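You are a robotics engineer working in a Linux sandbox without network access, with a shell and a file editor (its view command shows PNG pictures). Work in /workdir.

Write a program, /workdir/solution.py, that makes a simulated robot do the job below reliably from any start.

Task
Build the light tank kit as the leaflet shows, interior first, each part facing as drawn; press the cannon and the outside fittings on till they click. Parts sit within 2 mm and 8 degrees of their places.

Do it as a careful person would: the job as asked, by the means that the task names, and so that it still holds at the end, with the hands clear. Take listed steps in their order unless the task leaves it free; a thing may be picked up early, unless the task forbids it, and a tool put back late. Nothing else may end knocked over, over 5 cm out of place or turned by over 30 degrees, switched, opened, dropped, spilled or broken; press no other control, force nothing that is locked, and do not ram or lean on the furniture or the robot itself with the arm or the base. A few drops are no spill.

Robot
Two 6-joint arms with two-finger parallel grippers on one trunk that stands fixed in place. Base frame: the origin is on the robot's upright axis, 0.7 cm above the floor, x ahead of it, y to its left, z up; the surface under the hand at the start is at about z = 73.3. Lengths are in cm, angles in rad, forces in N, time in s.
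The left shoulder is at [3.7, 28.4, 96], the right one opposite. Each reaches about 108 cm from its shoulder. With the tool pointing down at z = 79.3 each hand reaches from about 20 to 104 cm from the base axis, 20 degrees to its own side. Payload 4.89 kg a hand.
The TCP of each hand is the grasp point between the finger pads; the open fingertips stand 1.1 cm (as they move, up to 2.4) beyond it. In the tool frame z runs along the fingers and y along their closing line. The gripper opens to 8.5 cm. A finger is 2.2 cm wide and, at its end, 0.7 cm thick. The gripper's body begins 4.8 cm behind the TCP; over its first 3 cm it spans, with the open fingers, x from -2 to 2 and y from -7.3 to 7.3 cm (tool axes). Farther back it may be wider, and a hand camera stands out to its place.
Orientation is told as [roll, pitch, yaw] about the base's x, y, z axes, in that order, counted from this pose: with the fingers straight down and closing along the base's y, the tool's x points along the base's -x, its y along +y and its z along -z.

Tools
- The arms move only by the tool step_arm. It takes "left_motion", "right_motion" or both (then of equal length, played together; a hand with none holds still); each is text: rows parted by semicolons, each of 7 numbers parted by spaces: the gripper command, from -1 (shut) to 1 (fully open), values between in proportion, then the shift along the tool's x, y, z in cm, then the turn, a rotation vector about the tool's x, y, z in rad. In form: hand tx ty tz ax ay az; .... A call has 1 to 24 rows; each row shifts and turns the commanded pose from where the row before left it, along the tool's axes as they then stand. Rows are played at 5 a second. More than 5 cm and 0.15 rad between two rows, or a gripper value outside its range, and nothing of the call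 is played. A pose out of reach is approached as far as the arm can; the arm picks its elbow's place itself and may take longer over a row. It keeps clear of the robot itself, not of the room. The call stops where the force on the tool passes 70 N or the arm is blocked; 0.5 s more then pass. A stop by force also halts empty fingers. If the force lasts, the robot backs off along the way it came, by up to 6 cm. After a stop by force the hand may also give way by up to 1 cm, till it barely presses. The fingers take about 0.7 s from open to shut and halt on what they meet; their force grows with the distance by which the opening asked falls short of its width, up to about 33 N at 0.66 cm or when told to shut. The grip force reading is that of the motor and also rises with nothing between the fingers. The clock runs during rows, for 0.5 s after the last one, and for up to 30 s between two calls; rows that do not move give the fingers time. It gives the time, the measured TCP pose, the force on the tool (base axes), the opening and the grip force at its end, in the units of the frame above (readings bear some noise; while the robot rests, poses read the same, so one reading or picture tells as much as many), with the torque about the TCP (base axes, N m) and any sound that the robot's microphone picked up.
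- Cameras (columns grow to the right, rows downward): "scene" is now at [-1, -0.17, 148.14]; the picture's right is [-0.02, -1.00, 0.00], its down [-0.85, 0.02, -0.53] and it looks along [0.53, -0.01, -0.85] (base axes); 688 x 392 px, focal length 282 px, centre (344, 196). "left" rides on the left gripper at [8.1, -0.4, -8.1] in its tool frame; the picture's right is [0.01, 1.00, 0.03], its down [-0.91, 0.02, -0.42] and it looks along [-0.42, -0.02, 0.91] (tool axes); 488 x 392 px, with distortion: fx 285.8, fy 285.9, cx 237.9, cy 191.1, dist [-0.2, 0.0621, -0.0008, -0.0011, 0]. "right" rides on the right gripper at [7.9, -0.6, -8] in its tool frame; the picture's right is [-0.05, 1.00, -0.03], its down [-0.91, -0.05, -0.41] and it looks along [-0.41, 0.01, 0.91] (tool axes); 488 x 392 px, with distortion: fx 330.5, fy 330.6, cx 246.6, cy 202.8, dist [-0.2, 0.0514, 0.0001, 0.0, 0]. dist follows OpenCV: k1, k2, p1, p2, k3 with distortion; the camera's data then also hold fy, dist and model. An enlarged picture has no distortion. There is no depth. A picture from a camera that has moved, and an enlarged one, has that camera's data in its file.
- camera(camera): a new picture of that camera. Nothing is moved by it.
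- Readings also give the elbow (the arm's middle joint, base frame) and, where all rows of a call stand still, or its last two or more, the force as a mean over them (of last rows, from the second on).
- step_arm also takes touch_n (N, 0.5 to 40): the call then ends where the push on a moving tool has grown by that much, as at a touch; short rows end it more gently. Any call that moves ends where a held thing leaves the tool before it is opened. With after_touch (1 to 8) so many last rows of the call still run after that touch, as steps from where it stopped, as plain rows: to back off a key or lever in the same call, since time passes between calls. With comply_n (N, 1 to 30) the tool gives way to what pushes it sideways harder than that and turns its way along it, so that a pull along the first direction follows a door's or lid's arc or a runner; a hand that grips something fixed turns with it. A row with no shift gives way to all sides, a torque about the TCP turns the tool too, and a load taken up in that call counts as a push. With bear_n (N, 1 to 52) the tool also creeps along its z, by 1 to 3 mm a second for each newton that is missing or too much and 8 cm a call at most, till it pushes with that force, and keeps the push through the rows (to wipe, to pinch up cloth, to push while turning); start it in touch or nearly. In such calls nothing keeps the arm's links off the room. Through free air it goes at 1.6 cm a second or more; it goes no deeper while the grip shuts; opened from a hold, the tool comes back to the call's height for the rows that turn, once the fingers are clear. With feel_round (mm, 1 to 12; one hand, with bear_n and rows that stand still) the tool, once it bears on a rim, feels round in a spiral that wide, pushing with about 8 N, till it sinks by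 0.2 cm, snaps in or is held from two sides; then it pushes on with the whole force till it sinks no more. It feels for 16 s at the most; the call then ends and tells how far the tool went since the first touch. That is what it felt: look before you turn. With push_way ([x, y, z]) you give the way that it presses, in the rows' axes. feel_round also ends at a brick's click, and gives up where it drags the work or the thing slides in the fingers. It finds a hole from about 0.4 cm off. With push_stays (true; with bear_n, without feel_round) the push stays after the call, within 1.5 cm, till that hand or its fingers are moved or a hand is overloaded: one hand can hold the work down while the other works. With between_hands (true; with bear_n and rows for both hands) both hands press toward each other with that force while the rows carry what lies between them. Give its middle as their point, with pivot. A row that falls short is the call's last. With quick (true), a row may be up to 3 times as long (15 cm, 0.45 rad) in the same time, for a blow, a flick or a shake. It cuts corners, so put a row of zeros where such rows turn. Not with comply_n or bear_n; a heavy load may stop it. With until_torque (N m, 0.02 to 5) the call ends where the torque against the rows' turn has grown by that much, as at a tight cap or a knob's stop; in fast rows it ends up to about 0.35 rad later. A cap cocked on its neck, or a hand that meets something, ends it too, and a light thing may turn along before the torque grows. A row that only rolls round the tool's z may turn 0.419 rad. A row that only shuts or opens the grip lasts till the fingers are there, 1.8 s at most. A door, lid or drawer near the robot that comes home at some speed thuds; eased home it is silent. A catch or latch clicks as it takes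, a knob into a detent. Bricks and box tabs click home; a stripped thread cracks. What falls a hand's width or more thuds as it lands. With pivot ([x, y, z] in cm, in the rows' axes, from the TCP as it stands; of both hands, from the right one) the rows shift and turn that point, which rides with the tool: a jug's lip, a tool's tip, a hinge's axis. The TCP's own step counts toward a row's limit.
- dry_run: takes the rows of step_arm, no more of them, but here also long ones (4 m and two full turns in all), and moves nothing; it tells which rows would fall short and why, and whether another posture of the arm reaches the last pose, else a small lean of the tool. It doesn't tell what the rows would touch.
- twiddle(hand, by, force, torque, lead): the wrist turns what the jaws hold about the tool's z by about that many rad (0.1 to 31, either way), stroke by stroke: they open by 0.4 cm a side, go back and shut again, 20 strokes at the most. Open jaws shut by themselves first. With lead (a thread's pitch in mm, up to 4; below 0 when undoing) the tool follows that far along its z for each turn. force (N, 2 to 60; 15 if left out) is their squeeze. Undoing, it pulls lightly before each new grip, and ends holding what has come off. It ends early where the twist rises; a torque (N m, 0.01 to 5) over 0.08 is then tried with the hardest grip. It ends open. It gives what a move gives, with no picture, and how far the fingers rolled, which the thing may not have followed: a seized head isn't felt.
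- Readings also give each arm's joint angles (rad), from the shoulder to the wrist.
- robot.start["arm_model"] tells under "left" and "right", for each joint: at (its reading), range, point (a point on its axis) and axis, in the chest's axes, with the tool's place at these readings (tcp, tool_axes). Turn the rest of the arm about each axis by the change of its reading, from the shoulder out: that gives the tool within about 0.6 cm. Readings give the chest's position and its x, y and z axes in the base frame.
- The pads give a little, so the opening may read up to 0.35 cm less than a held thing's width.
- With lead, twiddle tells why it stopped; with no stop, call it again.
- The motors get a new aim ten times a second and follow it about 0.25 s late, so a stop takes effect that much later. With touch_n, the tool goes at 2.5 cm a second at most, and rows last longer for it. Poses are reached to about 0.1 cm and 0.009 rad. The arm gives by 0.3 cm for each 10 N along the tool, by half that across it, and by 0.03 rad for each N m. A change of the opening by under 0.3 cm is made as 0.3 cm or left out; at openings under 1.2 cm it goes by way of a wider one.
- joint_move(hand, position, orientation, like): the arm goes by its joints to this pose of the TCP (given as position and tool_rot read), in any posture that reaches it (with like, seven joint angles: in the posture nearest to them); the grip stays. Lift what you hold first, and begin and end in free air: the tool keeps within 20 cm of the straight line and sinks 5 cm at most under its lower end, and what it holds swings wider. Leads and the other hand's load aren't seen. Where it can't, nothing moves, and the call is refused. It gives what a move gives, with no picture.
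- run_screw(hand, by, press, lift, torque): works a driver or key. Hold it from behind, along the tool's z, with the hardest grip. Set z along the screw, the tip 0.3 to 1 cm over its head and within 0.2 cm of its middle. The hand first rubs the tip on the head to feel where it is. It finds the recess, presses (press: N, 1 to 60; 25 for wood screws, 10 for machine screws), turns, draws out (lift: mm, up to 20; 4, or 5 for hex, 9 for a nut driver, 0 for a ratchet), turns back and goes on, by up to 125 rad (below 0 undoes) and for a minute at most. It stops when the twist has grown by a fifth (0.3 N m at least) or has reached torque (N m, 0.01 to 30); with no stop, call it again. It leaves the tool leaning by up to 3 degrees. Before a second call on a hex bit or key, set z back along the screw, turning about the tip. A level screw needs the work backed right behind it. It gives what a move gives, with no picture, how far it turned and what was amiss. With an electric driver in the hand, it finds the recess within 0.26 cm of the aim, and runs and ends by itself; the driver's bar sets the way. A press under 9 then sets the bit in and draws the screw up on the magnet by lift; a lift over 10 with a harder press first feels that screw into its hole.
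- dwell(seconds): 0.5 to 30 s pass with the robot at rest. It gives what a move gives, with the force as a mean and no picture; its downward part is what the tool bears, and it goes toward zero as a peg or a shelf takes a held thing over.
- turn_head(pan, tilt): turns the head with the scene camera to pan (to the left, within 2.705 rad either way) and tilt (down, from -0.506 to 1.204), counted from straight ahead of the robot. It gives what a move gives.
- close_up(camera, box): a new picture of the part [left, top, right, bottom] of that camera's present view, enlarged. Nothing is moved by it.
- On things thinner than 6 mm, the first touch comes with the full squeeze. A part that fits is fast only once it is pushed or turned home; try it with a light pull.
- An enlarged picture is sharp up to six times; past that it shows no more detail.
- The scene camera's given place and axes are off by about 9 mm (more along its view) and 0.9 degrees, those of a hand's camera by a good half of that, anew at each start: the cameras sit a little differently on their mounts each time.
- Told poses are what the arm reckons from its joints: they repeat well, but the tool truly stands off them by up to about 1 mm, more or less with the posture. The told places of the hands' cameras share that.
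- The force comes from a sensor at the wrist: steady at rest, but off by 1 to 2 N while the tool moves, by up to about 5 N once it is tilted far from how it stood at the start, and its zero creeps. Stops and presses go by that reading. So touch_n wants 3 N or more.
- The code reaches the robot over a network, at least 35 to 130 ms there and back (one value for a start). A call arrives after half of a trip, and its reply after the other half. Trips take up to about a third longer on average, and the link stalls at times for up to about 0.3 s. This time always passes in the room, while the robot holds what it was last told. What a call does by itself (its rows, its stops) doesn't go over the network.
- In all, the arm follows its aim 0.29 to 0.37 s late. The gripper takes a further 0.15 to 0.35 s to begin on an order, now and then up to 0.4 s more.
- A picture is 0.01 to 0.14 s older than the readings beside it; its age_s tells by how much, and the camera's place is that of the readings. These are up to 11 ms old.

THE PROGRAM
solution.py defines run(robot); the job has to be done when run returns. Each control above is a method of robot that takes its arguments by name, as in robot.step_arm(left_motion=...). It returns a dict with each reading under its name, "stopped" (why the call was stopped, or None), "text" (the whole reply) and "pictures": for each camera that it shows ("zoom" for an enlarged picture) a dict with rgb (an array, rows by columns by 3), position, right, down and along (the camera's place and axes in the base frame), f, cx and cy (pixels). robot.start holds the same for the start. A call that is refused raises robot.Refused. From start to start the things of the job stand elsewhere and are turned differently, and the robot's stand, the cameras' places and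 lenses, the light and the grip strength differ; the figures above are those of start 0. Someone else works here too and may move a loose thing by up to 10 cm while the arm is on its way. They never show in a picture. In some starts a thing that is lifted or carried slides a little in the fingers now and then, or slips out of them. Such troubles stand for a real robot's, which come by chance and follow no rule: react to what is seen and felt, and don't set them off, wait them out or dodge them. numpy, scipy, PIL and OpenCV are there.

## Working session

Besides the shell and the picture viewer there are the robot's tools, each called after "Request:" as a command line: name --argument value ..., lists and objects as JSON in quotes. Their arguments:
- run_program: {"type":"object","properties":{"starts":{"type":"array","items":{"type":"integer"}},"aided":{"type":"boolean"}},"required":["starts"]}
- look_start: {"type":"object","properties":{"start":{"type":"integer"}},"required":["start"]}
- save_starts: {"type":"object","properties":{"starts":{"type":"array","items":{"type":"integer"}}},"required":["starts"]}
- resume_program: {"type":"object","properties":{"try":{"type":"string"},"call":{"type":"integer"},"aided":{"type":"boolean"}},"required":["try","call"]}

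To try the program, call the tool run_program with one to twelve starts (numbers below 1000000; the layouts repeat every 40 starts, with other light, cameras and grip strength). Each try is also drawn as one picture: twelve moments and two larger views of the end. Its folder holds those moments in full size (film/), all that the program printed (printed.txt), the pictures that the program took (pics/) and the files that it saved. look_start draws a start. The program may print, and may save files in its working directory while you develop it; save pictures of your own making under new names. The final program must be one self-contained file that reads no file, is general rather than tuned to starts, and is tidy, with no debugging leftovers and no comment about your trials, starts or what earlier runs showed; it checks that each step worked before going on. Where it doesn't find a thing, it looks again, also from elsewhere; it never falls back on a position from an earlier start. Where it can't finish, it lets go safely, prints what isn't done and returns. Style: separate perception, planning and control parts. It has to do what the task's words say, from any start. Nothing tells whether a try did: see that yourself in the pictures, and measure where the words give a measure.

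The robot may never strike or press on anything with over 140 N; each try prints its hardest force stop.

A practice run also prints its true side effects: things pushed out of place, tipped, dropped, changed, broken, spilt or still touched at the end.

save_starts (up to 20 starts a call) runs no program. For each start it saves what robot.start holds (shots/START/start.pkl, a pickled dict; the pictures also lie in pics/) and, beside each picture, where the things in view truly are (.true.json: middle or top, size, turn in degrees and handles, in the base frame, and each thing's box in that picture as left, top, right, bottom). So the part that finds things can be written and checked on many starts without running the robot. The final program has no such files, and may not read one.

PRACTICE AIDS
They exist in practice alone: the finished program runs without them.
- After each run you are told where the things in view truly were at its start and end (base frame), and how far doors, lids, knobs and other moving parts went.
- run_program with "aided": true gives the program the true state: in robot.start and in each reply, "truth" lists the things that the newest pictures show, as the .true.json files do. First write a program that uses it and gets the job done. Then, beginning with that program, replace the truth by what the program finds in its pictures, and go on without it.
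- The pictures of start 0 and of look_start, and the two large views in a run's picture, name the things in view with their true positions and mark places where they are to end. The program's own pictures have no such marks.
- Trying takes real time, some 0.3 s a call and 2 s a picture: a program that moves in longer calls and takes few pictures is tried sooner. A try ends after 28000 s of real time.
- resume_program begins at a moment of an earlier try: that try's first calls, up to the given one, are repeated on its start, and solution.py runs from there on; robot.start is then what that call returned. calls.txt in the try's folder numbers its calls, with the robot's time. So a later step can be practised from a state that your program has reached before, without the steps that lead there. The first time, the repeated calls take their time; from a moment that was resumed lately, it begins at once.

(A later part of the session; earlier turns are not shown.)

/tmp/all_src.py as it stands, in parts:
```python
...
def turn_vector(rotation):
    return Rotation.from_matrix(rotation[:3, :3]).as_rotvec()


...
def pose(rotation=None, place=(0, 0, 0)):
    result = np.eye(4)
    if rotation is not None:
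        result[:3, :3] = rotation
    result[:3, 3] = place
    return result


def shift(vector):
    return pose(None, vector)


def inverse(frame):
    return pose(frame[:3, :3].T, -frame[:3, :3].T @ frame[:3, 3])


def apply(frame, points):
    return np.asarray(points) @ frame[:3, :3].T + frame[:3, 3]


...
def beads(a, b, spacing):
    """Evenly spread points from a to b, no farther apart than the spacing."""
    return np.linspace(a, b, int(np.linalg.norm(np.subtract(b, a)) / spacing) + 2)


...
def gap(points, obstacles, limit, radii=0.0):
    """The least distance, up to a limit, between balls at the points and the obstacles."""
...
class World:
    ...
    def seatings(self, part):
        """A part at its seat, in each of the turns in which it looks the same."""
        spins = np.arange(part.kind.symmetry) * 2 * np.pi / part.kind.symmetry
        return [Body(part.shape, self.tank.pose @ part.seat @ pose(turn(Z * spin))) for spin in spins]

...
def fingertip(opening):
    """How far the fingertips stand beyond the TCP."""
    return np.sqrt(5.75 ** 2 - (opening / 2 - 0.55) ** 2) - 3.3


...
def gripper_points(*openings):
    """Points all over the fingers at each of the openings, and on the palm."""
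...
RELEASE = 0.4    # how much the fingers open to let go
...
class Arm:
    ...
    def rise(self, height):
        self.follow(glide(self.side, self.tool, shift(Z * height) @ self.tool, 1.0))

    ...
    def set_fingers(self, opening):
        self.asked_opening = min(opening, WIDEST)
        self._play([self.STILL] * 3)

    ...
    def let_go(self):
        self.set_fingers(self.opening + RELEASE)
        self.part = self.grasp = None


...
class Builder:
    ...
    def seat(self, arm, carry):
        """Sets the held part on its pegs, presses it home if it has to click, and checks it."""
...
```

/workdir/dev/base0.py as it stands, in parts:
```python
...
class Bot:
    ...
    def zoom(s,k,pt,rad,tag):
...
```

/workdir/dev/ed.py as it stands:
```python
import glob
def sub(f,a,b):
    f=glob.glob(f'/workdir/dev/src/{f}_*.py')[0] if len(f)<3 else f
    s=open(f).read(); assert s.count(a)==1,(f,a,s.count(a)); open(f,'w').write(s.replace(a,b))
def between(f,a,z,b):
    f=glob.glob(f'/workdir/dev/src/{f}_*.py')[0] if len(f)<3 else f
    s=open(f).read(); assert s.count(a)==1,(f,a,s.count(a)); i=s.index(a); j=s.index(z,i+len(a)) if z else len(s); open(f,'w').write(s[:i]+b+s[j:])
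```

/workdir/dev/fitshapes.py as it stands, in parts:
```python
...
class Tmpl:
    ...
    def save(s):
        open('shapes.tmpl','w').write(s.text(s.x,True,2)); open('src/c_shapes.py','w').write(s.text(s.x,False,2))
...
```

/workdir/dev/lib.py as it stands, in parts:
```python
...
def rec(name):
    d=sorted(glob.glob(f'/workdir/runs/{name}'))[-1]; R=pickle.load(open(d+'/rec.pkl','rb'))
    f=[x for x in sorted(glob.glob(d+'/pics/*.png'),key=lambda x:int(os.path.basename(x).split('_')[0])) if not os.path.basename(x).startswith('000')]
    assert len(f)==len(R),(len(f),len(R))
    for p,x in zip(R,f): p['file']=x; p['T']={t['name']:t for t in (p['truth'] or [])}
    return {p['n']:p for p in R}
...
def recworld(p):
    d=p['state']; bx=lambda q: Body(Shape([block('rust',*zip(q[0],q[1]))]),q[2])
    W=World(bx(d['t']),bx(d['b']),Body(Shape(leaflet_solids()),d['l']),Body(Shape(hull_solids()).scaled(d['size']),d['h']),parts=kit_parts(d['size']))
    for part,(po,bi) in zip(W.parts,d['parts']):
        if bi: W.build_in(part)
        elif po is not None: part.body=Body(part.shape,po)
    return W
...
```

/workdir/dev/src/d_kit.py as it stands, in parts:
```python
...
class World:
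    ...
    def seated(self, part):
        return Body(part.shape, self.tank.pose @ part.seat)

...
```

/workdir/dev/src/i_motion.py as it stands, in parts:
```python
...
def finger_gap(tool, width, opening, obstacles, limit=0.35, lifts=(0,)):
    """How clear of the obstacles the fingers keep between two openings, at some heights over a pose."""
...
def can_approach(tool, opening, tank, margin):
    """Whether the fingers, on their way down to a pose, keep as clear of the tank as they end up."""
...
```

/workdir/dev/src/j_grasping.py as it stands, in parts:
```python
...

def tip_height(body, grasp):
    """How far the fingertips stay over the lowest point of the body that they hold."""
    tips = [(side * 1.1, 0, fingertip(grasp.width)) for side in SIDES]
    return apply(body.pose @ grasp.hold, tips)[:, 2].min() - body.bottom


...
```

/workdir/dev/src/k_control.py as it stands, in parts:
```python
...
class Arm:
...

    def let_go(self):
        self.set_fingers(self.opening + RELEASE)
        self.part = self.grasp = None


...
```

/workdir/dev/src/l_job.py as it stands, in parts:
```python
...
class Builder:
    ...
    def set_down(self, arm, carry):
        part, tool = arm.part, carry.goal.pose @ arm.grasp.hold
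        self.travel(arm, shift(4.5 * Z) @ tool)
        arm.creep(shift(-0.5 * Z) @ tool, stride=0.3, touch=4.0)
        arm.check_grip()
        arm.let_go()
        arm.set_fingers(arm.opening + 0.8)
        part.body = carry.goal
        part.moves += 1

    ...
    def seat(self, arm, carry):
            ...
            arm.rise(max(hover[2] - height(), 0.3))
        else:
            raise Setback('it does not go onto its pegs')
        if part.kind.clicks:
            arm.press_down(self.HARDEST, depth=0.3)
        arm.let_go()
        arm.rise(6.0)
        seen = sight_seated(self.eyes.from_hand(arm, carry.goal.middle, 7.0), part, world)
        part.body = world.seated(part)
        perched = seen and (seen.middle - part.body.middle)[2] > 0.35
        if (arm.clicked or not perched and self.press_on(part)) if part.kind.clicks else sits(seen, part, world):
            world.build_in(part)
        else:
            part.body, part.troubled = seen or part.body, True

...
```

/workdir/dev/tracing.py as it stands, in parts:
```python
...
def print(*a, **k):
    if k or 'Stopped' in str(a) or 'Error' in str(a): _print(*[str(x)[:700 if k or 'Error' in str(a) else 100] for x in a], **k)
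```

```bash
cd /workdir/dev && grep -n "def finger_gap" -A32 src/i_motion.py | cut -d- -f2-; grep -n "def searchlight_solids" -A12 src/c_shapes.py | cut -d- -f2-;  grep -n "def cupola_solids" -A10 src/c_shapes.py | cut -d- -f2-; grep -n "searchlight\|cupola\|hatch" src/d_kit.py; cat > t61.py <<'E'
from lib import *
R=rec('030_start67')
p=R[166]; W=recworld(p); a=p['state']['arms']['left']; part=W.parts[a[2]]
tool=W.tank.pose@part.seat@a[3][0]
sl=[q for q in W.parts if q.kind.name=='searchlight'][0]; S=W.seated(sl)
print('size',p['state']['size'])
for op in (2.6,3.0,3.3,3.6,4):
    print(op,[round(gap(apply(shift(Z*h)@tool,gripper_points(op)),[S],3),2) for h in (0,.5,1,1.5,2,3)])
print(R[167]['state']['arms']['left'][1], R[167]['state']['arms']['left'][0][:3,3], tool[:3,3])
print(apply(inverse(tool),S.points).min(0),apply(inverse(tool),S.points).max(0), fingertip(2.6))
E
python t61.py; grep -h -B1 "BUILT cupola" /workdir/runs/02[0-9]*/trace.txt /workdir/runs/030*/trace.txt | grep seated | awk '{print $4}' | sort | uniq -c | tail -5;  sed -n '566,572p' /workdir/runs/030_start67/calls.txt; ls /workdir/runs/030_start67/film
```

```text
17:def finger_gap(tool, width, opening, obstacles, limit=0.35, lifts=(0,)):
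    """How clear of the obstacles the fingers keep between two openings, at some heights over a pose."""
    fingers = Body(gripper_shape(round(opening, 2)), tool)
    near = [body for body in obstacles if body.is_near(fingers.middle, fingers.shape.radius)]
    corners = np.vstack([body.points for body in near] + [np.zeros((0, 3))])
    points = apply(tool, gripper_points(round(width, 2), round(opening, 2)))
    ways = np.array([(approach(tool, lift) - tool)[:3, 3] for lift in lifts])[:, None]
    return min(gap(np.vstack(points + ways), near, limit), gap(np.vstack(corners - ways), [fingers], limit))


def is_overhung(body, tank, margin):
    """Whether something that juts out from the tank is in the way of a body that goes up or comes down."""
    return gap(apply(tank.pose, tank.shape.underneath), [body], margin) < margin


def can_approach(tool, opening, tank, margin):
    """Whether the fingers, on their way down to a pose, keep as clear of the tank as they end up."""
    if not tank.is_near(tool[:3, 3], np.array([20, 20, np.inf])):
        return True
    fingers = [Body(gripper_shape(round(opening, 2)), approach(tool, lift)) for lift in beads(0, APPROACH, 1.6)]
    return (not any(is_overhung(each, tank, margin) for each in fingers)
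            and finger_gap(tool, opening, opening, [tank], lifts=beads(0.4, APPROACH, 0.5))
            > 0.8 * finger_gap(tool, opening, opening, [tank]) - 0.02)


def limb_balls(stance):
    chains = [(beads(a, b, 2.0), radius) for a, b, radius in stance.limbs]
    return np.vstack([chain for chain, _ in chains]), np.concatenate([[r] * len(chain) for chain, r in chains])


def arm_gap(stance, obstacles, limit):
    centres, radii = limb_balls(stance)
    return gap(centres, obstacles, limit, radii)
122:def searchlight_solids():
    return [block('black', 1.1, 0.6, (0, 0.8)), *holes(0.55, 0),
            lathe('black', [(0.5, -0.9), (0.7, -0.5), (0.7, 0.92)], X).at(z=1.4),
            lathe('glass', [(0.6, 0.92), (0.3, 1.04)], X).at(z=1.4)]


def hatch_solids():
    return [lathe('tan', [(1.05, 0), (1.05, 0.91), (0.8, 1.2), (0.4, 1.3)], facets=36), *holes(0, 0)]


def crate_solids():
    return [block('tan', 2.23, 0.92, (0, 1.53)), *holes(1.3, 0),
            *(block('iron', 0.16, 0.98, (0.8, 1.57)).at(x=side * 1.2) for side in SIDES)]
116:def cupola_solids():
    window = block('black', (1.3, 1.38), 0.24, (0.58, 0.92))
    return [lathe('green', [(1.35, 0), (1.35, 1.11), (1.05, 1.45), (0.5, 1.6)], facets=32), *holes(0, 0),
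            *(window.moved(pose(turn(Z * k * np.pi / 4))) for k in range(8))]


def searchlight_solids():
    return [block('black', 1.1, 0.6, (0, 0.8)), *holes(0.55, 0),
            lathe('black', [(0.5, -0.9), (0.7, -0.5), (0.7, 0.92)], X).at(z=1.4),
            lathe('glass', [(0.6, 0.92), (0.3, 1.04)], X).at(z=1.4)]

45:         Kind('searchlight', searchlight_solids, ((3.65, -1.7, ROOF),), clicks_onto='turret'),
46:         Kind('cupola', cupola_solids, ((1.3, 0.9, ROOF),), symmetry=8, clicks_onto='turret'),
47:         Kind('hatch', hatch_solids, ((8.8, 2.9, DECKS),), symmetry=12, clicks_onto='nose deck'),
size 0.9720278943324256
2.6 [np.float64(0.42), np.float64(0.43), np.float64(0.61), np.float64(0.61), np.float64(0.87), np.float64(1.71)]
3.0 [np.float64(0.42), np.float64(0.44), np.float64(0.61), np.float64(0.61), np.float64(0.82), np.float64(1.71)]
3.3 [np.float64(0.42), np.float64(0.45), np.float64(0.61), np.float64(0.61), np.float64(0.83), np.float64(1.72)]
3.6 [np.float64(0.42), np.float64(0.47), np.float64(0.61), np.float64(0.61), np.float64(0.84), np.float64(1.73)]
4 [np.float64(0.42), np.float64(0.49), np.float64(0.61), np.float64(0.61), np.float64(0.9), np.float64(1.79)]
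3.04 [70.17  13.22  92.544] [70.165 13.26  86.672]
[-3.654 -3.198  0.761] [-1.515 -1.837  2.807] 2.4008771254956898
      4 0.65
      2 0.66
      1 0.69
      1 NOT
      3 seated
566 1197.0 s close_up
567 1199.1 s step_arm
568 1199.2 s close_up
569 1201.9 s step_arm
570 1202.0 s close_up
571 1204.1 s step_arm
572 1204.2 s close_up
00_0s.png
01_51s.png
02_97s.png
03_165s.png
04_271s.png
05_419s.png
06_697s.png
07_845s.png
08_1050s.png
09_1245s.png
10_1538s.png
11_1764s.png
```

```bash
cd /workdir/dev && head -12 /workdir/runs/030_start67/calls.txt; awk '$4!="step_arm"{n++} n>=165 && n<=168{print n, $0}' /workdir/runs/030_start67/calls.txt; ls /workdir/runs/030_start67/pics | head -20 | tr '\n' ' '; cat x_drop.py | head -30; cat build.py
```

```text
1 1.5 s step_arm
2 3.0 s step_arm
3 3.1 s camera
4 8.7 s turn_head
5 12.3 s step_arm
6 17.9 s step_arm
7 19.0 s step_arm
8 19.1 s close_up
9 22.4 s step_arm
10 22.5 s close_up
11 26.5 s step_arm
12 26.6 s close_up
165 504 1086.4 s close_up
165 505 1092.8 s step_arm
166 506 1092.8 s close_up
166 507 1096.2 s step_arm
166 508 1098.1 s step_arm
166 509 1103.7 s step_arm
166 510 1105.0 s step_arm
167 511 1105.1 s close_up
167 512 1107.6 s step_arm
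168 513 1107.7 s close_up
168 514 1111.0 s step_arm
168 515 1112.1 s step_arm
168 516 1113.8 s step_arm
168 517 1116.2 s step_arm
168 518 1118.7 s step_arm
000_left.json 000_left.png 000_right.json 000_right.png 000_scene.json 000_scene.png 003_scene.json 003_scene.png 010_zoom.json 010_zoom.png 012_zoom.json 012_zoom.png 015_zoom.json 015_zoom.png 017_zoom.json 017_zoom.png 020_zoom.json 020_zoom.png 022_zoom.json 022_zoom.png 

_old_travel = Builder.travel; _DROPPED = set(); _RNG = []
def _travel(self, arm, goal, opening=None):
    if not _RNG: _RNG.append(np.random.default_rng(int(abs(self.world.tank.pose[0, 3]) * 1000)))
    if arm.part and arm.part not in _DROPPED and _tb.extract_stack(limit=2)[0].name == 'seat':
        _DROPPED.add(arm.part)
        tools = route(arm.side, arm.tool, goal, arm.outline, self.world, self.other(arm.side).bodies, True)
        if tools and _RNG[0].random() < 0.55:
            r = 0.7 * arm.part.shape.radius
            near = [k for k, t in enumerate(tools) if self.world.tank.is_near(t[:3, 3], np.array([r, r, 50]))]
            k = int(_RNG[0].choice(near)) + 1
            arm.follow(tools[:max(k - 2, 1)], rests=0)
            arm.asked_opening = min(arm.opening + 1, WIDEST)
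            arm.follow(tools[max(k - 2, 1):k + 1], rests=1)
            arm.set_fingers(0); _say('FORCED DROP'); arm.check_grip()
    _old_travel(self, arm, goal, opening)
Builder.travel = _travel
import sys,glob,re
s=''.join(open(f).read() for f in sorted(glob.glob('/workdir/dev/src/*.py')))
if 'final' in sys.argv: s=''.join(l for l in s.splitlines(True) if not l.rstrip().endswith('# DEV'))
else: s+=open('/workdir/dev/tracing.py').read()+''.join(open(f).read() for f in sys.argv[1:])
compile(s,'solution.py','exec'); open('/workdir/solution.py','w').write(s); print(len(s.splitlines()),'lines')
```

```bash
cd /workdir && cat > solution.py <<'E'
def run(robot):
    def show(tag, r):
        t = robot.camera(camera='left')['truth']
        print(tag, r['clock'], r['left_position'], r['left_tool_rot'], r['left_contact_force'], r['left_opening'], r.get('heard'), r['stopped'], [(x['centre'], x['yaw'], x.get('tilt')) for x in t if x['name'] == 'tank turret'])
    r = robot.start
    print(r['left_opening'], r['left_position'], r['left_joint angles'] if 'left_joint angles' in r else '')
    c = 2 * (r['left_opening'] + 0.4) / 8.5 - 1
    r = robot.step_arm(left_motion='; '.join([f'{c:.4f} 0 0 0 0 0 0'] * 3)); show('open', r)
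    r = robot.step_arm(left_motion='; '.join([f'{c:.4f} 0 0 -1 0 0 0'] * 6 + [f'{c:.4f} 0 0 0 0 0 0'] * 2)); show('rise', r)
E
```

```text
(no output)
```

Request:
resume_program --try "030_start67" --call 516 --aided true

```text
start 67: the program ran to its end; ended at 1119 s after 4 calls; force stops 0; side effects: none; picture: runs/031_start67/film.png
truly, at the start (base frame, cm): tank lower hull middle [76.1, 19.1, 77.7], turned -49.0 degrees; model gearbox middle [63.4, 39.8, 77.0], turned 105.0 degrees; model seat middle [41.1, 38.1, 76.2], turned -13.0 degrees; shell bin middle [96.2, -1.4, 77.1], turned 119.0 degrees; model engine middle [94.5, -20.1, 77.0], turned -40.0 degrees; model radiator middle [66.1, 2.6, 77.0], turned 132.0 degrees; model fuel cell middle [56.2, 44.7, 77.0], turned -114.0 degrees; tank nose deck middle [103.8, -12.8, 76.5], turned 96.0 degrees; tank turret deck middle [86.0, -8.8, 76.5], turned 165.0 degrees; tank grille deck middle [58.1, 28.6, 76.2], turned -51.0 degrees; tank exhaust deck middle [52.2, 34.4, 76.5], turned 152.0 degrees; tank turret middle [74.3, -12.7, 76.9], turned -24.0 degrees; model cannon middle [51.4, 20.9, 76.2], turned -57.0 degrees; tank cupola middle [68.0, 41.4, 75.7], turned -128.0 degrees; model searchlight middle [89.9, -25.1, 76.0], turned -34.0 degrees; round tank hatch middle [59.2, 11.3, 75.9], turned 40.0 degrees
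truly, at the end (base frame, cm): tank lower hull middle [69.1, 13.3, 77.7], turned -51.0 degrees; model engine middle [66.7, 16.4, 78.6], turned -51.0 degrees; tank nose deck middle [74.0, 7.2, 80.7], turned -51.0 degrees; tank turret deck middle [70.4, 11.7, 80.7], turned -51.0 degrees; tank grille deck middle [67.0, 15.9, 80.5], turned -51.0 degrees; tank exhaust deck middle [63.7, 20.0, 80.8], turned -51.0 degrees; tank turret middle [69.4, 10.2, 83.3], turned -42.0 degrees; model cannon middle [74.2, 5.8, 83.1], turned -42.0 degrees; tank cupola middle [68.1, 11.9, 85.2], turned 138.0 degrees; model searchlight middle [68.1, 8.5, 84.9], turned -42.0 degrees; round tank hatch middle [59.2, 11.3, 75.9], turned 40.0 degrees; model locker middle [63.7, 35.3, 76.1], turned -153.0 degrees; model fuel drum middle [51.8, 7.0, 75.3], turned -86.0 degrees; model locker middle [95.6, -14.0, 76.1], turned -132.0 degrees; model fuel drum middle [78.4, -5.5, 76.2], turned -83.0 degrees; light tank board middle [72.0, 10.2, 74.9], turned -51.0 degrees
2.59 [70.25, 13.23, 86.73] [0.225, 0.63, 0.0, 1.457, 2.087, 1.56, -0.668]
open 1116.2 [70.26, 13.24, 86.73] [-0.008, -0.003, -0.893] [-0.1, 0.2, -1.7] 3.04 None None [([71.0, 10.8, 83.0], -51.0, 1)]
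rise 1118.6 [70.25, 13.24, 92.51] [-0.01, -0.003, -0.893] [0.8, 0.4, -1.5] 3.04 None None [([69.4, 10.2, 83.3], -42.0, 11)]
```

```bash
cd /workdir && cat > solution.py <<'E'
def run(robot):
    def show(tag, r):
        t = robot.close_up(camera='left', box=[170, 190, 330, 320])['truth']
        print(tag, r['left_position'], r['left_contact_force'], r['left_opening'], [(x['centre'], x['yaw'], x.get('tilt')) for x in t if x['name'] in ('tank turret', 'tank cupola')])
    r = robot.start; show('start', r)
    c = 2 * (r['left_opening'] + 0.4) / 8.5 - 1
    r = robot.step_arm(left_motion='; '.join([f'{c:.4f} 0 0 0 0 0 0'] * 3)); show('open', r)
    for k in range(6):
        r = robot.step_arm(left_motion='; '.join([f'{c:.4f} 0 0 -0.25 0 0 0'] + [f'{c:.4f} 0 0 0 0 0 0'] * 1)); show('rise', r)
E
```

```text
(no output)
```

Request:
resume_program --try "030_start67" --call 516 --aided true

```text
start 67: the program ran to its end; ended at 1124 s after 15 calls; force stops 0; side effects: tk cupola is still touched; picture: runs/032_start67/film.png
truly, at the start (base frame, cm): tank lower hull middle [76.1, 19.1, 77.7], turned -49.0 degrees; model gearbox middle [63.4, 39.8, 77.0], turned 105.0 degrees; model seat middle [41.1, 38.1, 76.2], turned -13.0 degrees; shell bin middle [96.2, -1.4, 77.1], turned 119.0 degrees; model engine middle [94.5, -20.1, 77.0], turned -40.0 degrees; model radiator middle [66.1, 2.6, 77.0], turned 132.0 degrees; model fuel cell middle [56.2, 44.7, 77.0], turned -114.0 degrees; tank nose deck middle [103.8, -12.8, 76.5], turned 96.0 degrees; tank turret deck middle [86.0, -8.8, 76.5], turned 165.0 degrees; tank grille deck middle [58.1, 28.6, 76.2], turned -51.0 degrees; tank exhaust deck middle [52.2, 34.4, 76.5], turned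 152.0 degrees; tank turret middle [74.3, -12.7, 76.9], turned -24.0 degrees; model cannon middle [51.4, 20.9, 76.2], turned -57.0 degrees; tank cupola middle [68.0, 41.4, 75.7], turned -128.0 degrees; model searchlight middle [89.9, -25.1, 76.0], turned -34.0 degrees; round tank hatch middle [59.2, 11.3, 75.9], turned 40.0 degrees
truly, at the end (base frame, cm): tank lower hull middle [69.1, 13.3, 77.7], turned -51.0 degrees; model engine middle [66.7, 16.3, 78.6], turned -51.0 degrees; tank nose deck middle [74.0, 7.2, 80.7], turned -51.0 degrees; tank turret deck middle [70.4, 11.6, 80.7], turned -51.0 degrees; tank grille deck middle [67.0, 15.9, 80.5], turned -51.0 degrees; tank exhaust deck middle [63.7, 20.0, 80.8], turned -51.0 degrees; tank turret middle [70.7, 10.6, 84.2], turned -51.0 degrees; model cannon middle [74.8, 5.5, 84.0], turned -51.0 degrees; tank cupola middle [70.3, 13.0, 85.9], turned 129.0 degrees; model searchlight middle [69.8, 9.6, 86.5], turned -50.0 degrees; round tank hatch middle [59.2, 11.3, 75.9], turned 40.0 degrees; model locker middle [63.7, 35.3, 76.1], turned -153.0 degrees; model fuel drum middle [51.8, 7.0, 75.3], turned -86.0 degrees; model locker middle [95.6, -14.0, 76.1], turned -132.0 degrees; model fuel drum middle [78.4, -5.5, 76.2], turned -83.0 degrees; light tank board middle [72.0, 10.2, 74.9], turned -51.0 degrees
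start [70.25, 13.23, 86.73] [-1.4, 0.6, 3.0] 2.59 [([71.1, 10.9, 83.0], -51.0, 1), ([70.5, 13.1, 84.8], 129.0, 1)]
open [70.27, 13.24, 86.73] [-0.1, 0.7, -1.8] 3.04 [([71.0, 10.8, 83.0], -51.0, 1), ([70.3, 12.9, 84.8], 129.0, 1)]
rise [70.27, 13.24, 86.73] [-0.2, 0.7, -1.8] 3.04 [([71.0, 10.8, 83.0], -51.0, 1), ([70.3, 12.9, 84.8], 129.0, 1)]
rise [70.21, 13.23, 86.97] [0.5, 0.9, -1.7] 3.04 [([70.9, 10.8, 83.3], -51.0, 0), ([70.2, 12.9, 85.1], 129.0, 0)]
rise [70.22, 13.25, 87.27] [-0.1, -0.5, -1.6] 3.04 [([70.9, 10.8, 83.5], -51.0, 0), ([70.3, 13.0, 85.4], 129.0, 0)]
rise [70.2, 13.26, 87.48] [0.6, -0.3, -2.5] 3.04 [([70.7, 10.6, 83.7], -51.0, 9), ([70.3, 13.0, 85.3], 129.0, 9)]
rise [70.22, 13.25, 87.75] [1.3, 0.1, -2.1] 3.04 [([70.7, 10.6, 84.0], -51.0, 10), ([70.3, 13.0, 85.6], 129.0, 10)]
rise [70.23, 13.26, 87.99] [1.0, 0.0, -2.3] 3.04 [([70.7, 10.6, 84.2], -51.0, 10), ([70.3, 13.0, 85.9], 129.0, 10)]
```

```bash
cd /workdir/dev && python - <<'E'
import glob,numpy as np
from PIL import Image
f=sorted(glob.glob('/workdir/runs/032_start67/pics/*zoom.png'))
print(f)
ims=[(255*(np.array(Image.open(x).convert('RGB').resize((488,392)))/255.)**.6).astype(np.uint8) for x in f[-8:]]
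Image.fromarray(np.vstack([np.hstack([ims[0],ims[1]]),np.hstack([ims[4],ims[7]])])).save('v/a.png')
E
```

```text
['/workdir/runs/032_start67/pics/571_zoom.png', '/workdir/runs/032_start67/pics/573_zoom.png', '/workdir/runs/032_start67/pics/575_zoom.png', '/workdir/runs/032_start67/pics/577_zoom.png', '/workdir/runs/032_start67/pics/579_zoom.png', '/workdir/runs/032_start67/pics/581_zoom.png', '/workdir/runs/032_start67/pics/583_zoom.png', '/workdir/runs/032_start67/pics/585_zoom.png']
```

View /workdir/dev/v/a.png

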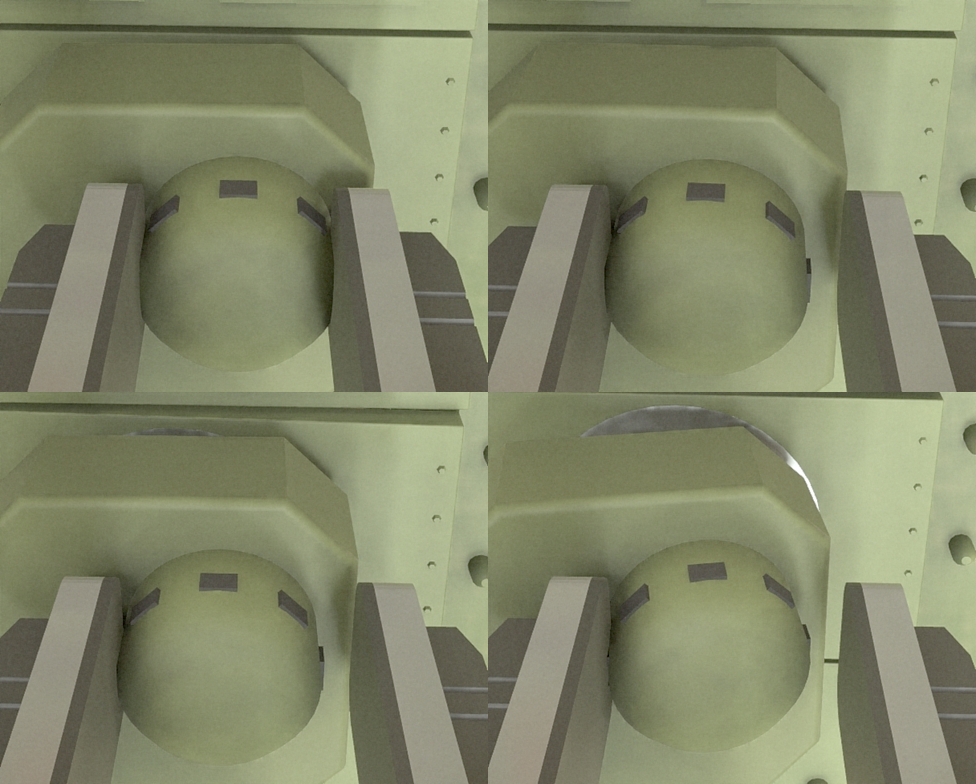

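```bash
cd /workdir && cat > solution.py <<'E'
def run(robot):
    def show(tag, r):
        t = robot.close_up(camera='left', box=[150, 190, 350, 350])['truth']
        print(tag, r['left_position'], r['left_contact_force'], r['left_opening'], r.get('heard'), [(x['centre'], x['yaw'], x.get('tilt')) for x in t if x['name'] in ('tank turret', 'tank cupola')])
    r = robot.start
    for o in (3.0, 3.4, 3.8):
        c = 2 * o / 8.5 - 1
        r = robot.step_arm(left_motion='; '.join([f'{c:.4f} 0 0 0 0 0 0'] * 3)); show('open', r)
    r = robot.step_arm(left_motion='; '.join([f'{c:.4f} 0 0 -1 0 0 0'] * 6 + [f'{c:.4f} 0 0 0 0 0 0'] * 2)); show('rise', r)
E
```

```text
(no output)
```

Request:
resume_program --try "030_start67" --call 516 --aided true

```text
start 67: the program ran to its end; ended at 1122 s after 8 calls; force stops 0; side effects: none; picture: runs/033_start67/film.png
truly, at the start (base frame, cm): tank lower hull middle [76.1, 19.1, 77.7], turned -49.0 degrees; model gearbox middle [63.4, 39.8, 77.0], turned 105.0 degrees; model seat middle [41.1, 38.1, 76.2], turned -13.0 degrees; shell bin middle [96.2, -1.4, 77.1], turned 119.0 degrees; model engine middle [94.5, -20.1, 77.0], turned -40.0 degrees; model radiator middle [66.1, 2.6, 77.0], turned 132.0 degrees; model fuel cell middle [56.2, 44.7, 77.0], turned -114.0 degrees; tank nose deck middle [103.8, -12.8, 76.5], turned 96.0 degrees; tank turret deck middle [86.0, -8.8, 76.5], turned 165.0 degrees; tank grille deck middle [58.1, 28.6, 76.2], turned -51.0 degrees; tank exhaust deck middle [52.2, 34.4, 76.5], turned 152.0 degrees; tank turret middle [74.3, -12.7, 76.9], turned -24.0 degrees; model cannon middle [51.4, 20.9, 76.2], turned -57.0 degrees; tank cupola middle [68.0, 41.4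, 75.7], turned -128.0 degrees; model searchlight middle [89.9, -25.1, 76.0], turned -34.0 degrees; round tank hatch middle [59.2, 11.3, 75.9], turned 40.0 degrees
truly, at the end (base frame, cm): tank lower hull middle [69.1, 13.3, 77.7], turned -51.0 degrees; model engine middle [66.7, 16.3, 78.6], turned -51.0 degrees; tank nose deck middle [74.0, 7.2, 80.7], turned -51.0 degrees; tank turret deck middle [70.4, 11.7, 80.7], turned -51.0 degrees; tank grille deck middle [67.0, 15.9, 80.5], turned -51.0 degrees; tank exhaust deck middle [63.7, 20.0, 80.8], turned -51.0 degrees; tank turret middle [71.1, 10.9, 82.9], turned -51.0 degrees; model cannon middle [75.2, 5.8, 82.8], turned -51.0 degrees; tank cupola middle [70.4, 13.1, 84.7], turned 128.0 degrees; model searchlight middle [69.9, 9.7, 85.0], turned -51.0 degrees; round tank hatch middle [59.2, 11.3, 75.9], turned 40.0 degrees; model locker middle [63.7, 35.3, 76.1], turned -153.0 degrees; model fuel drum middle [51.8, 7.0, 75.3], turned -86.0 degrees; model locker middle [95.6, -14.0, 76.1], turned -132.0 degrees; model fuel drum middle [78.4, -5.5, 76.2], turned -83.0 degrees; light tank board middle [72.0, 10.2, 74.9], turned -51.0 degrees
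open [70.26, 13.24, 86.73] [-0.1, 0.2, -1.7] 3.04 None [([71.0, 10.8, 83.0], -51.0, 1), ([70.3, 12.9, 84.8], 129.0, 1)]
open [70.27, 13.25, 86.74] [0.2, 1.0, -1.1] 3.44 None [([70.9, 10.7, 83.1], -51.0, 4), ([70.2, 12.8, 84.9], 129.0, 4)]
open [70.27, 13.25, 86.74] [-0.4, 0.3, -1.5] 3.83 None [([71.1, 10.9, 82.9], -51.0, 0), ([70.4, 13.1, 84.7], 128.0, 0)]
rise [70.23, 13.27, 92.51] [0.0, 0.6, -2.2] 3.83 None [([71.1, 10.9, 82.9], -51.0, 0), ([70.4, 13.1, 84.7], 128.0, 0)]
```

```bash
cd /workdir/dev && cat > e19.py <<'E'
from ed import *
sub('j','''def tip_height(body, grasp):''','''def roomy_opening(tool, opening, tank):
    """How wide the fingers may open on the tank, so that a part that clings to a pad comes free."""
    for _ in range(3):
        if finger_gap(shift(0.1 * Z) @ tool, opening + 0.4, opening + 1.1, [tank]) < 0.05 \\
                or not can_approach(tool, opening + 0.4, tank, 0.4):
            break
        opening += 0.4
    return opening


def tip_height(body, grasp):''')
sub('k','''    def let_go(self):
        self.set_fingers(self.opening + RELEASE)''','''    def let_go(self, opening=None):
        self.set_fingers(opening or self.opening + RELEASE)''')
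sub('l','''        arm.let_go()
        arm.rise(6.0)''','''        arm.let_go(roomy_opening(arm.tool, arm.opening + RELEASE, world.tank))
        arm.rise(6.0)''')
sub('l','''        part.body = world.seated(part)
        perched''','''        part.body, part.troubled = world.seated(part), part.troubled or not seen
        perched''')
E
python e19.py; sed -n 1,16p src/i_motion.py; cat > t62.py <<'E'
from lib import *
for run in sys.argv[1:]:
    R=rec(run); out=[]
    for n,p in R.items():
        if p['where'][-5:-2]==['move_once','seat','from_hand']:
            q=R[n-1]; W=recworld(q); a=q['state']['arms'][q['cam']]; part=W.parts[a[2]]
            load=a[0]@inverse(a[3][0])
            goal=min(W.seatings(part),key=lambda g: np.linalg.norm(turn_vector(inverse(g.pose)@load)))
            tool=goal.pose@a[3][0]
            o=roomy_opening(tool,a[1]+RELEASE,W.tank)
            out.append('%s %.1f g%.2f/%.2f'%(part.kind.name[:9],o-a[1],finger_gap(tool,a[1]+.4,a[1]+.4,[W.tank],1,beads(0,6,.5)),finger_gap(tool,min(o,8.5),min(o,8.5),[W.tank],1,beads(0,6,.5))))
    print(run,'; '.join(out))
E
python t62.py 030_start67 030_start41 030_start43 030_start79
```

```text
# ======================================================================================
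# Planning: clearances, routes and viewpoints
# ======================================================================================

STEEPEST = 1.13    # how far the tool may lean
APPROACH = 4.5     # from how far the fingers come straight at a part
LIFTED = 92.0      # a height of the TCP at which a load passes over the kit
HIGHEST = 110.0    # a height of the TCP at which the wrist stays under the lamp
# How the tool leans and stands aside so as to touch with the flat of its fingertips or with their edge.
TOUCHES = ((0, 0), (0, 0.45), (0, -0.45), (0.3, 1.1), (-0.3, -1.1), (0.6, 1.1), (-0.6, -1.1), (0.9, 1.1), (-0.9, -1.1))


def tilt(tool):
    return np.arccos(np.clip(-tool[2, 2], -1, 1))


030_start67 gearbox 0.8 g0.36/0.29; seat 0.4 g0.17/0.17; shell bin 0.4 g0.10/0.10; engine 0.8 g0.39/0.36; radiator 0.8 g0.40/0.24; fuel cell 0.4 g0.09/0.09; nose deck 1.6 g0.12/0.45; turret de 0.4 g-0.26/-0.26; exhaust d 1.6 g0.14/0.19; grille de 0.4 g-0.28/-0.28; turret 1.6 g0.73/1.00; cannon 1.6 g0.34/0.60; searchlig 1.6 g0.50/0.59; cupola 1.6 g0.42/0.42; turret 1.6 g0.57/1.00; hatch 0.8 g0.37/0.33; crate 1.6 g0.22/0.21; crate 1.6 g0.34/0.34; drum 1.6 g0.23/0.23; drum 1.6 g0.30/0.30
030_start41 seat 0.4 g0.24/0.24; shell bin 0.4 g0.13/0.13; engine 0.8 g0.39/0.31; radiator 1.6 g0.60/0.18; fuel cell 0.4 g0.13/0.13; nose deck 1.6 g0.09/0.42; turret de 0.4 g-0.28/-0.28; exhaust d 1.6 g0.16/0.21; grille de 0.4 g-0.29/-0.29; turret 1.6 g0.69/1.00; cannon 1.6 g0.32/0.55; searchlig 1.6 g0.58/0.65; cupola 1.6 g0.40/0.53; hatch 1.6 g0.36/0.17; crate 1.6 g0.23/0.24; crate 1.6 g0.25/0.24; drum 1.6 g0.27/0.27; drum 1.6 g0.45/0.57
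030_start43 gearbox 0.8 g0.35/0.16; seat 0.4 g0.17/0.17; shell bin 0.4 g0.28/0.28; engine 0.8 g0.36/0.21; radiator 1.2 g0.47/0.25; fuel cell 0.4 g0.20/0.20; nose deck 1.6 g-0.03/0.32; turret de 0.4 g-0.26/-0.26; exhaust d 1.6 g0.17/0.24; grille de 0.4 g-0.31/-0.31; turret 1.6 g0.89/1.00; cannon 1.6 g0.40/0.61; searchlig 1.6 g0.52/0.59; cupola 1.6 g0.37/0.52; hatch 1.6 g0.32/0.35; crate 1.6 g0.33/0.33; crate 1.6 g0.34/0.34; drum 1.6 g0.30/0.30; drum 1.6 g0.35/0.35
030_start79 gearbox 0.8 g0.49/0.36; seat 0.4 g0.14/0.14; shell bin 0.4 g0.05/0.05; engine 0.8 g0.42/0.35; radiator 0.8 g0.35/0.22; fuel cell 0.4 g0.07/0.07; nose deck 1.6 g-0.04/0.27; turret de 0.4 g-0.23/-0.23; exhaust d 0.4 g-0.12/-0.12; grille de 0.4 g-0.28/-0.28; turret 1.6 g0.58/0.88; cannon 1.6 g0.32/0.57; searchlig 1.6 g0.49/0.59; cupola 1.6 g0.43/0.56; hatch 1.6 g0.33/0.42; crate 1.6 g0.36/0.36; crate 1.6 g0.38/0.45; drum 1.6 g0.52/0.52; drum 1.6 g0.41/0.41
```

```bash
cd /workdir/dev && python build.py && python lint.py; rm -rf /workdir/runs/02[0-6]*/pics /workdir/runs/029*
```

```text
2728 lines
undefined set() blank3 0 2646
```

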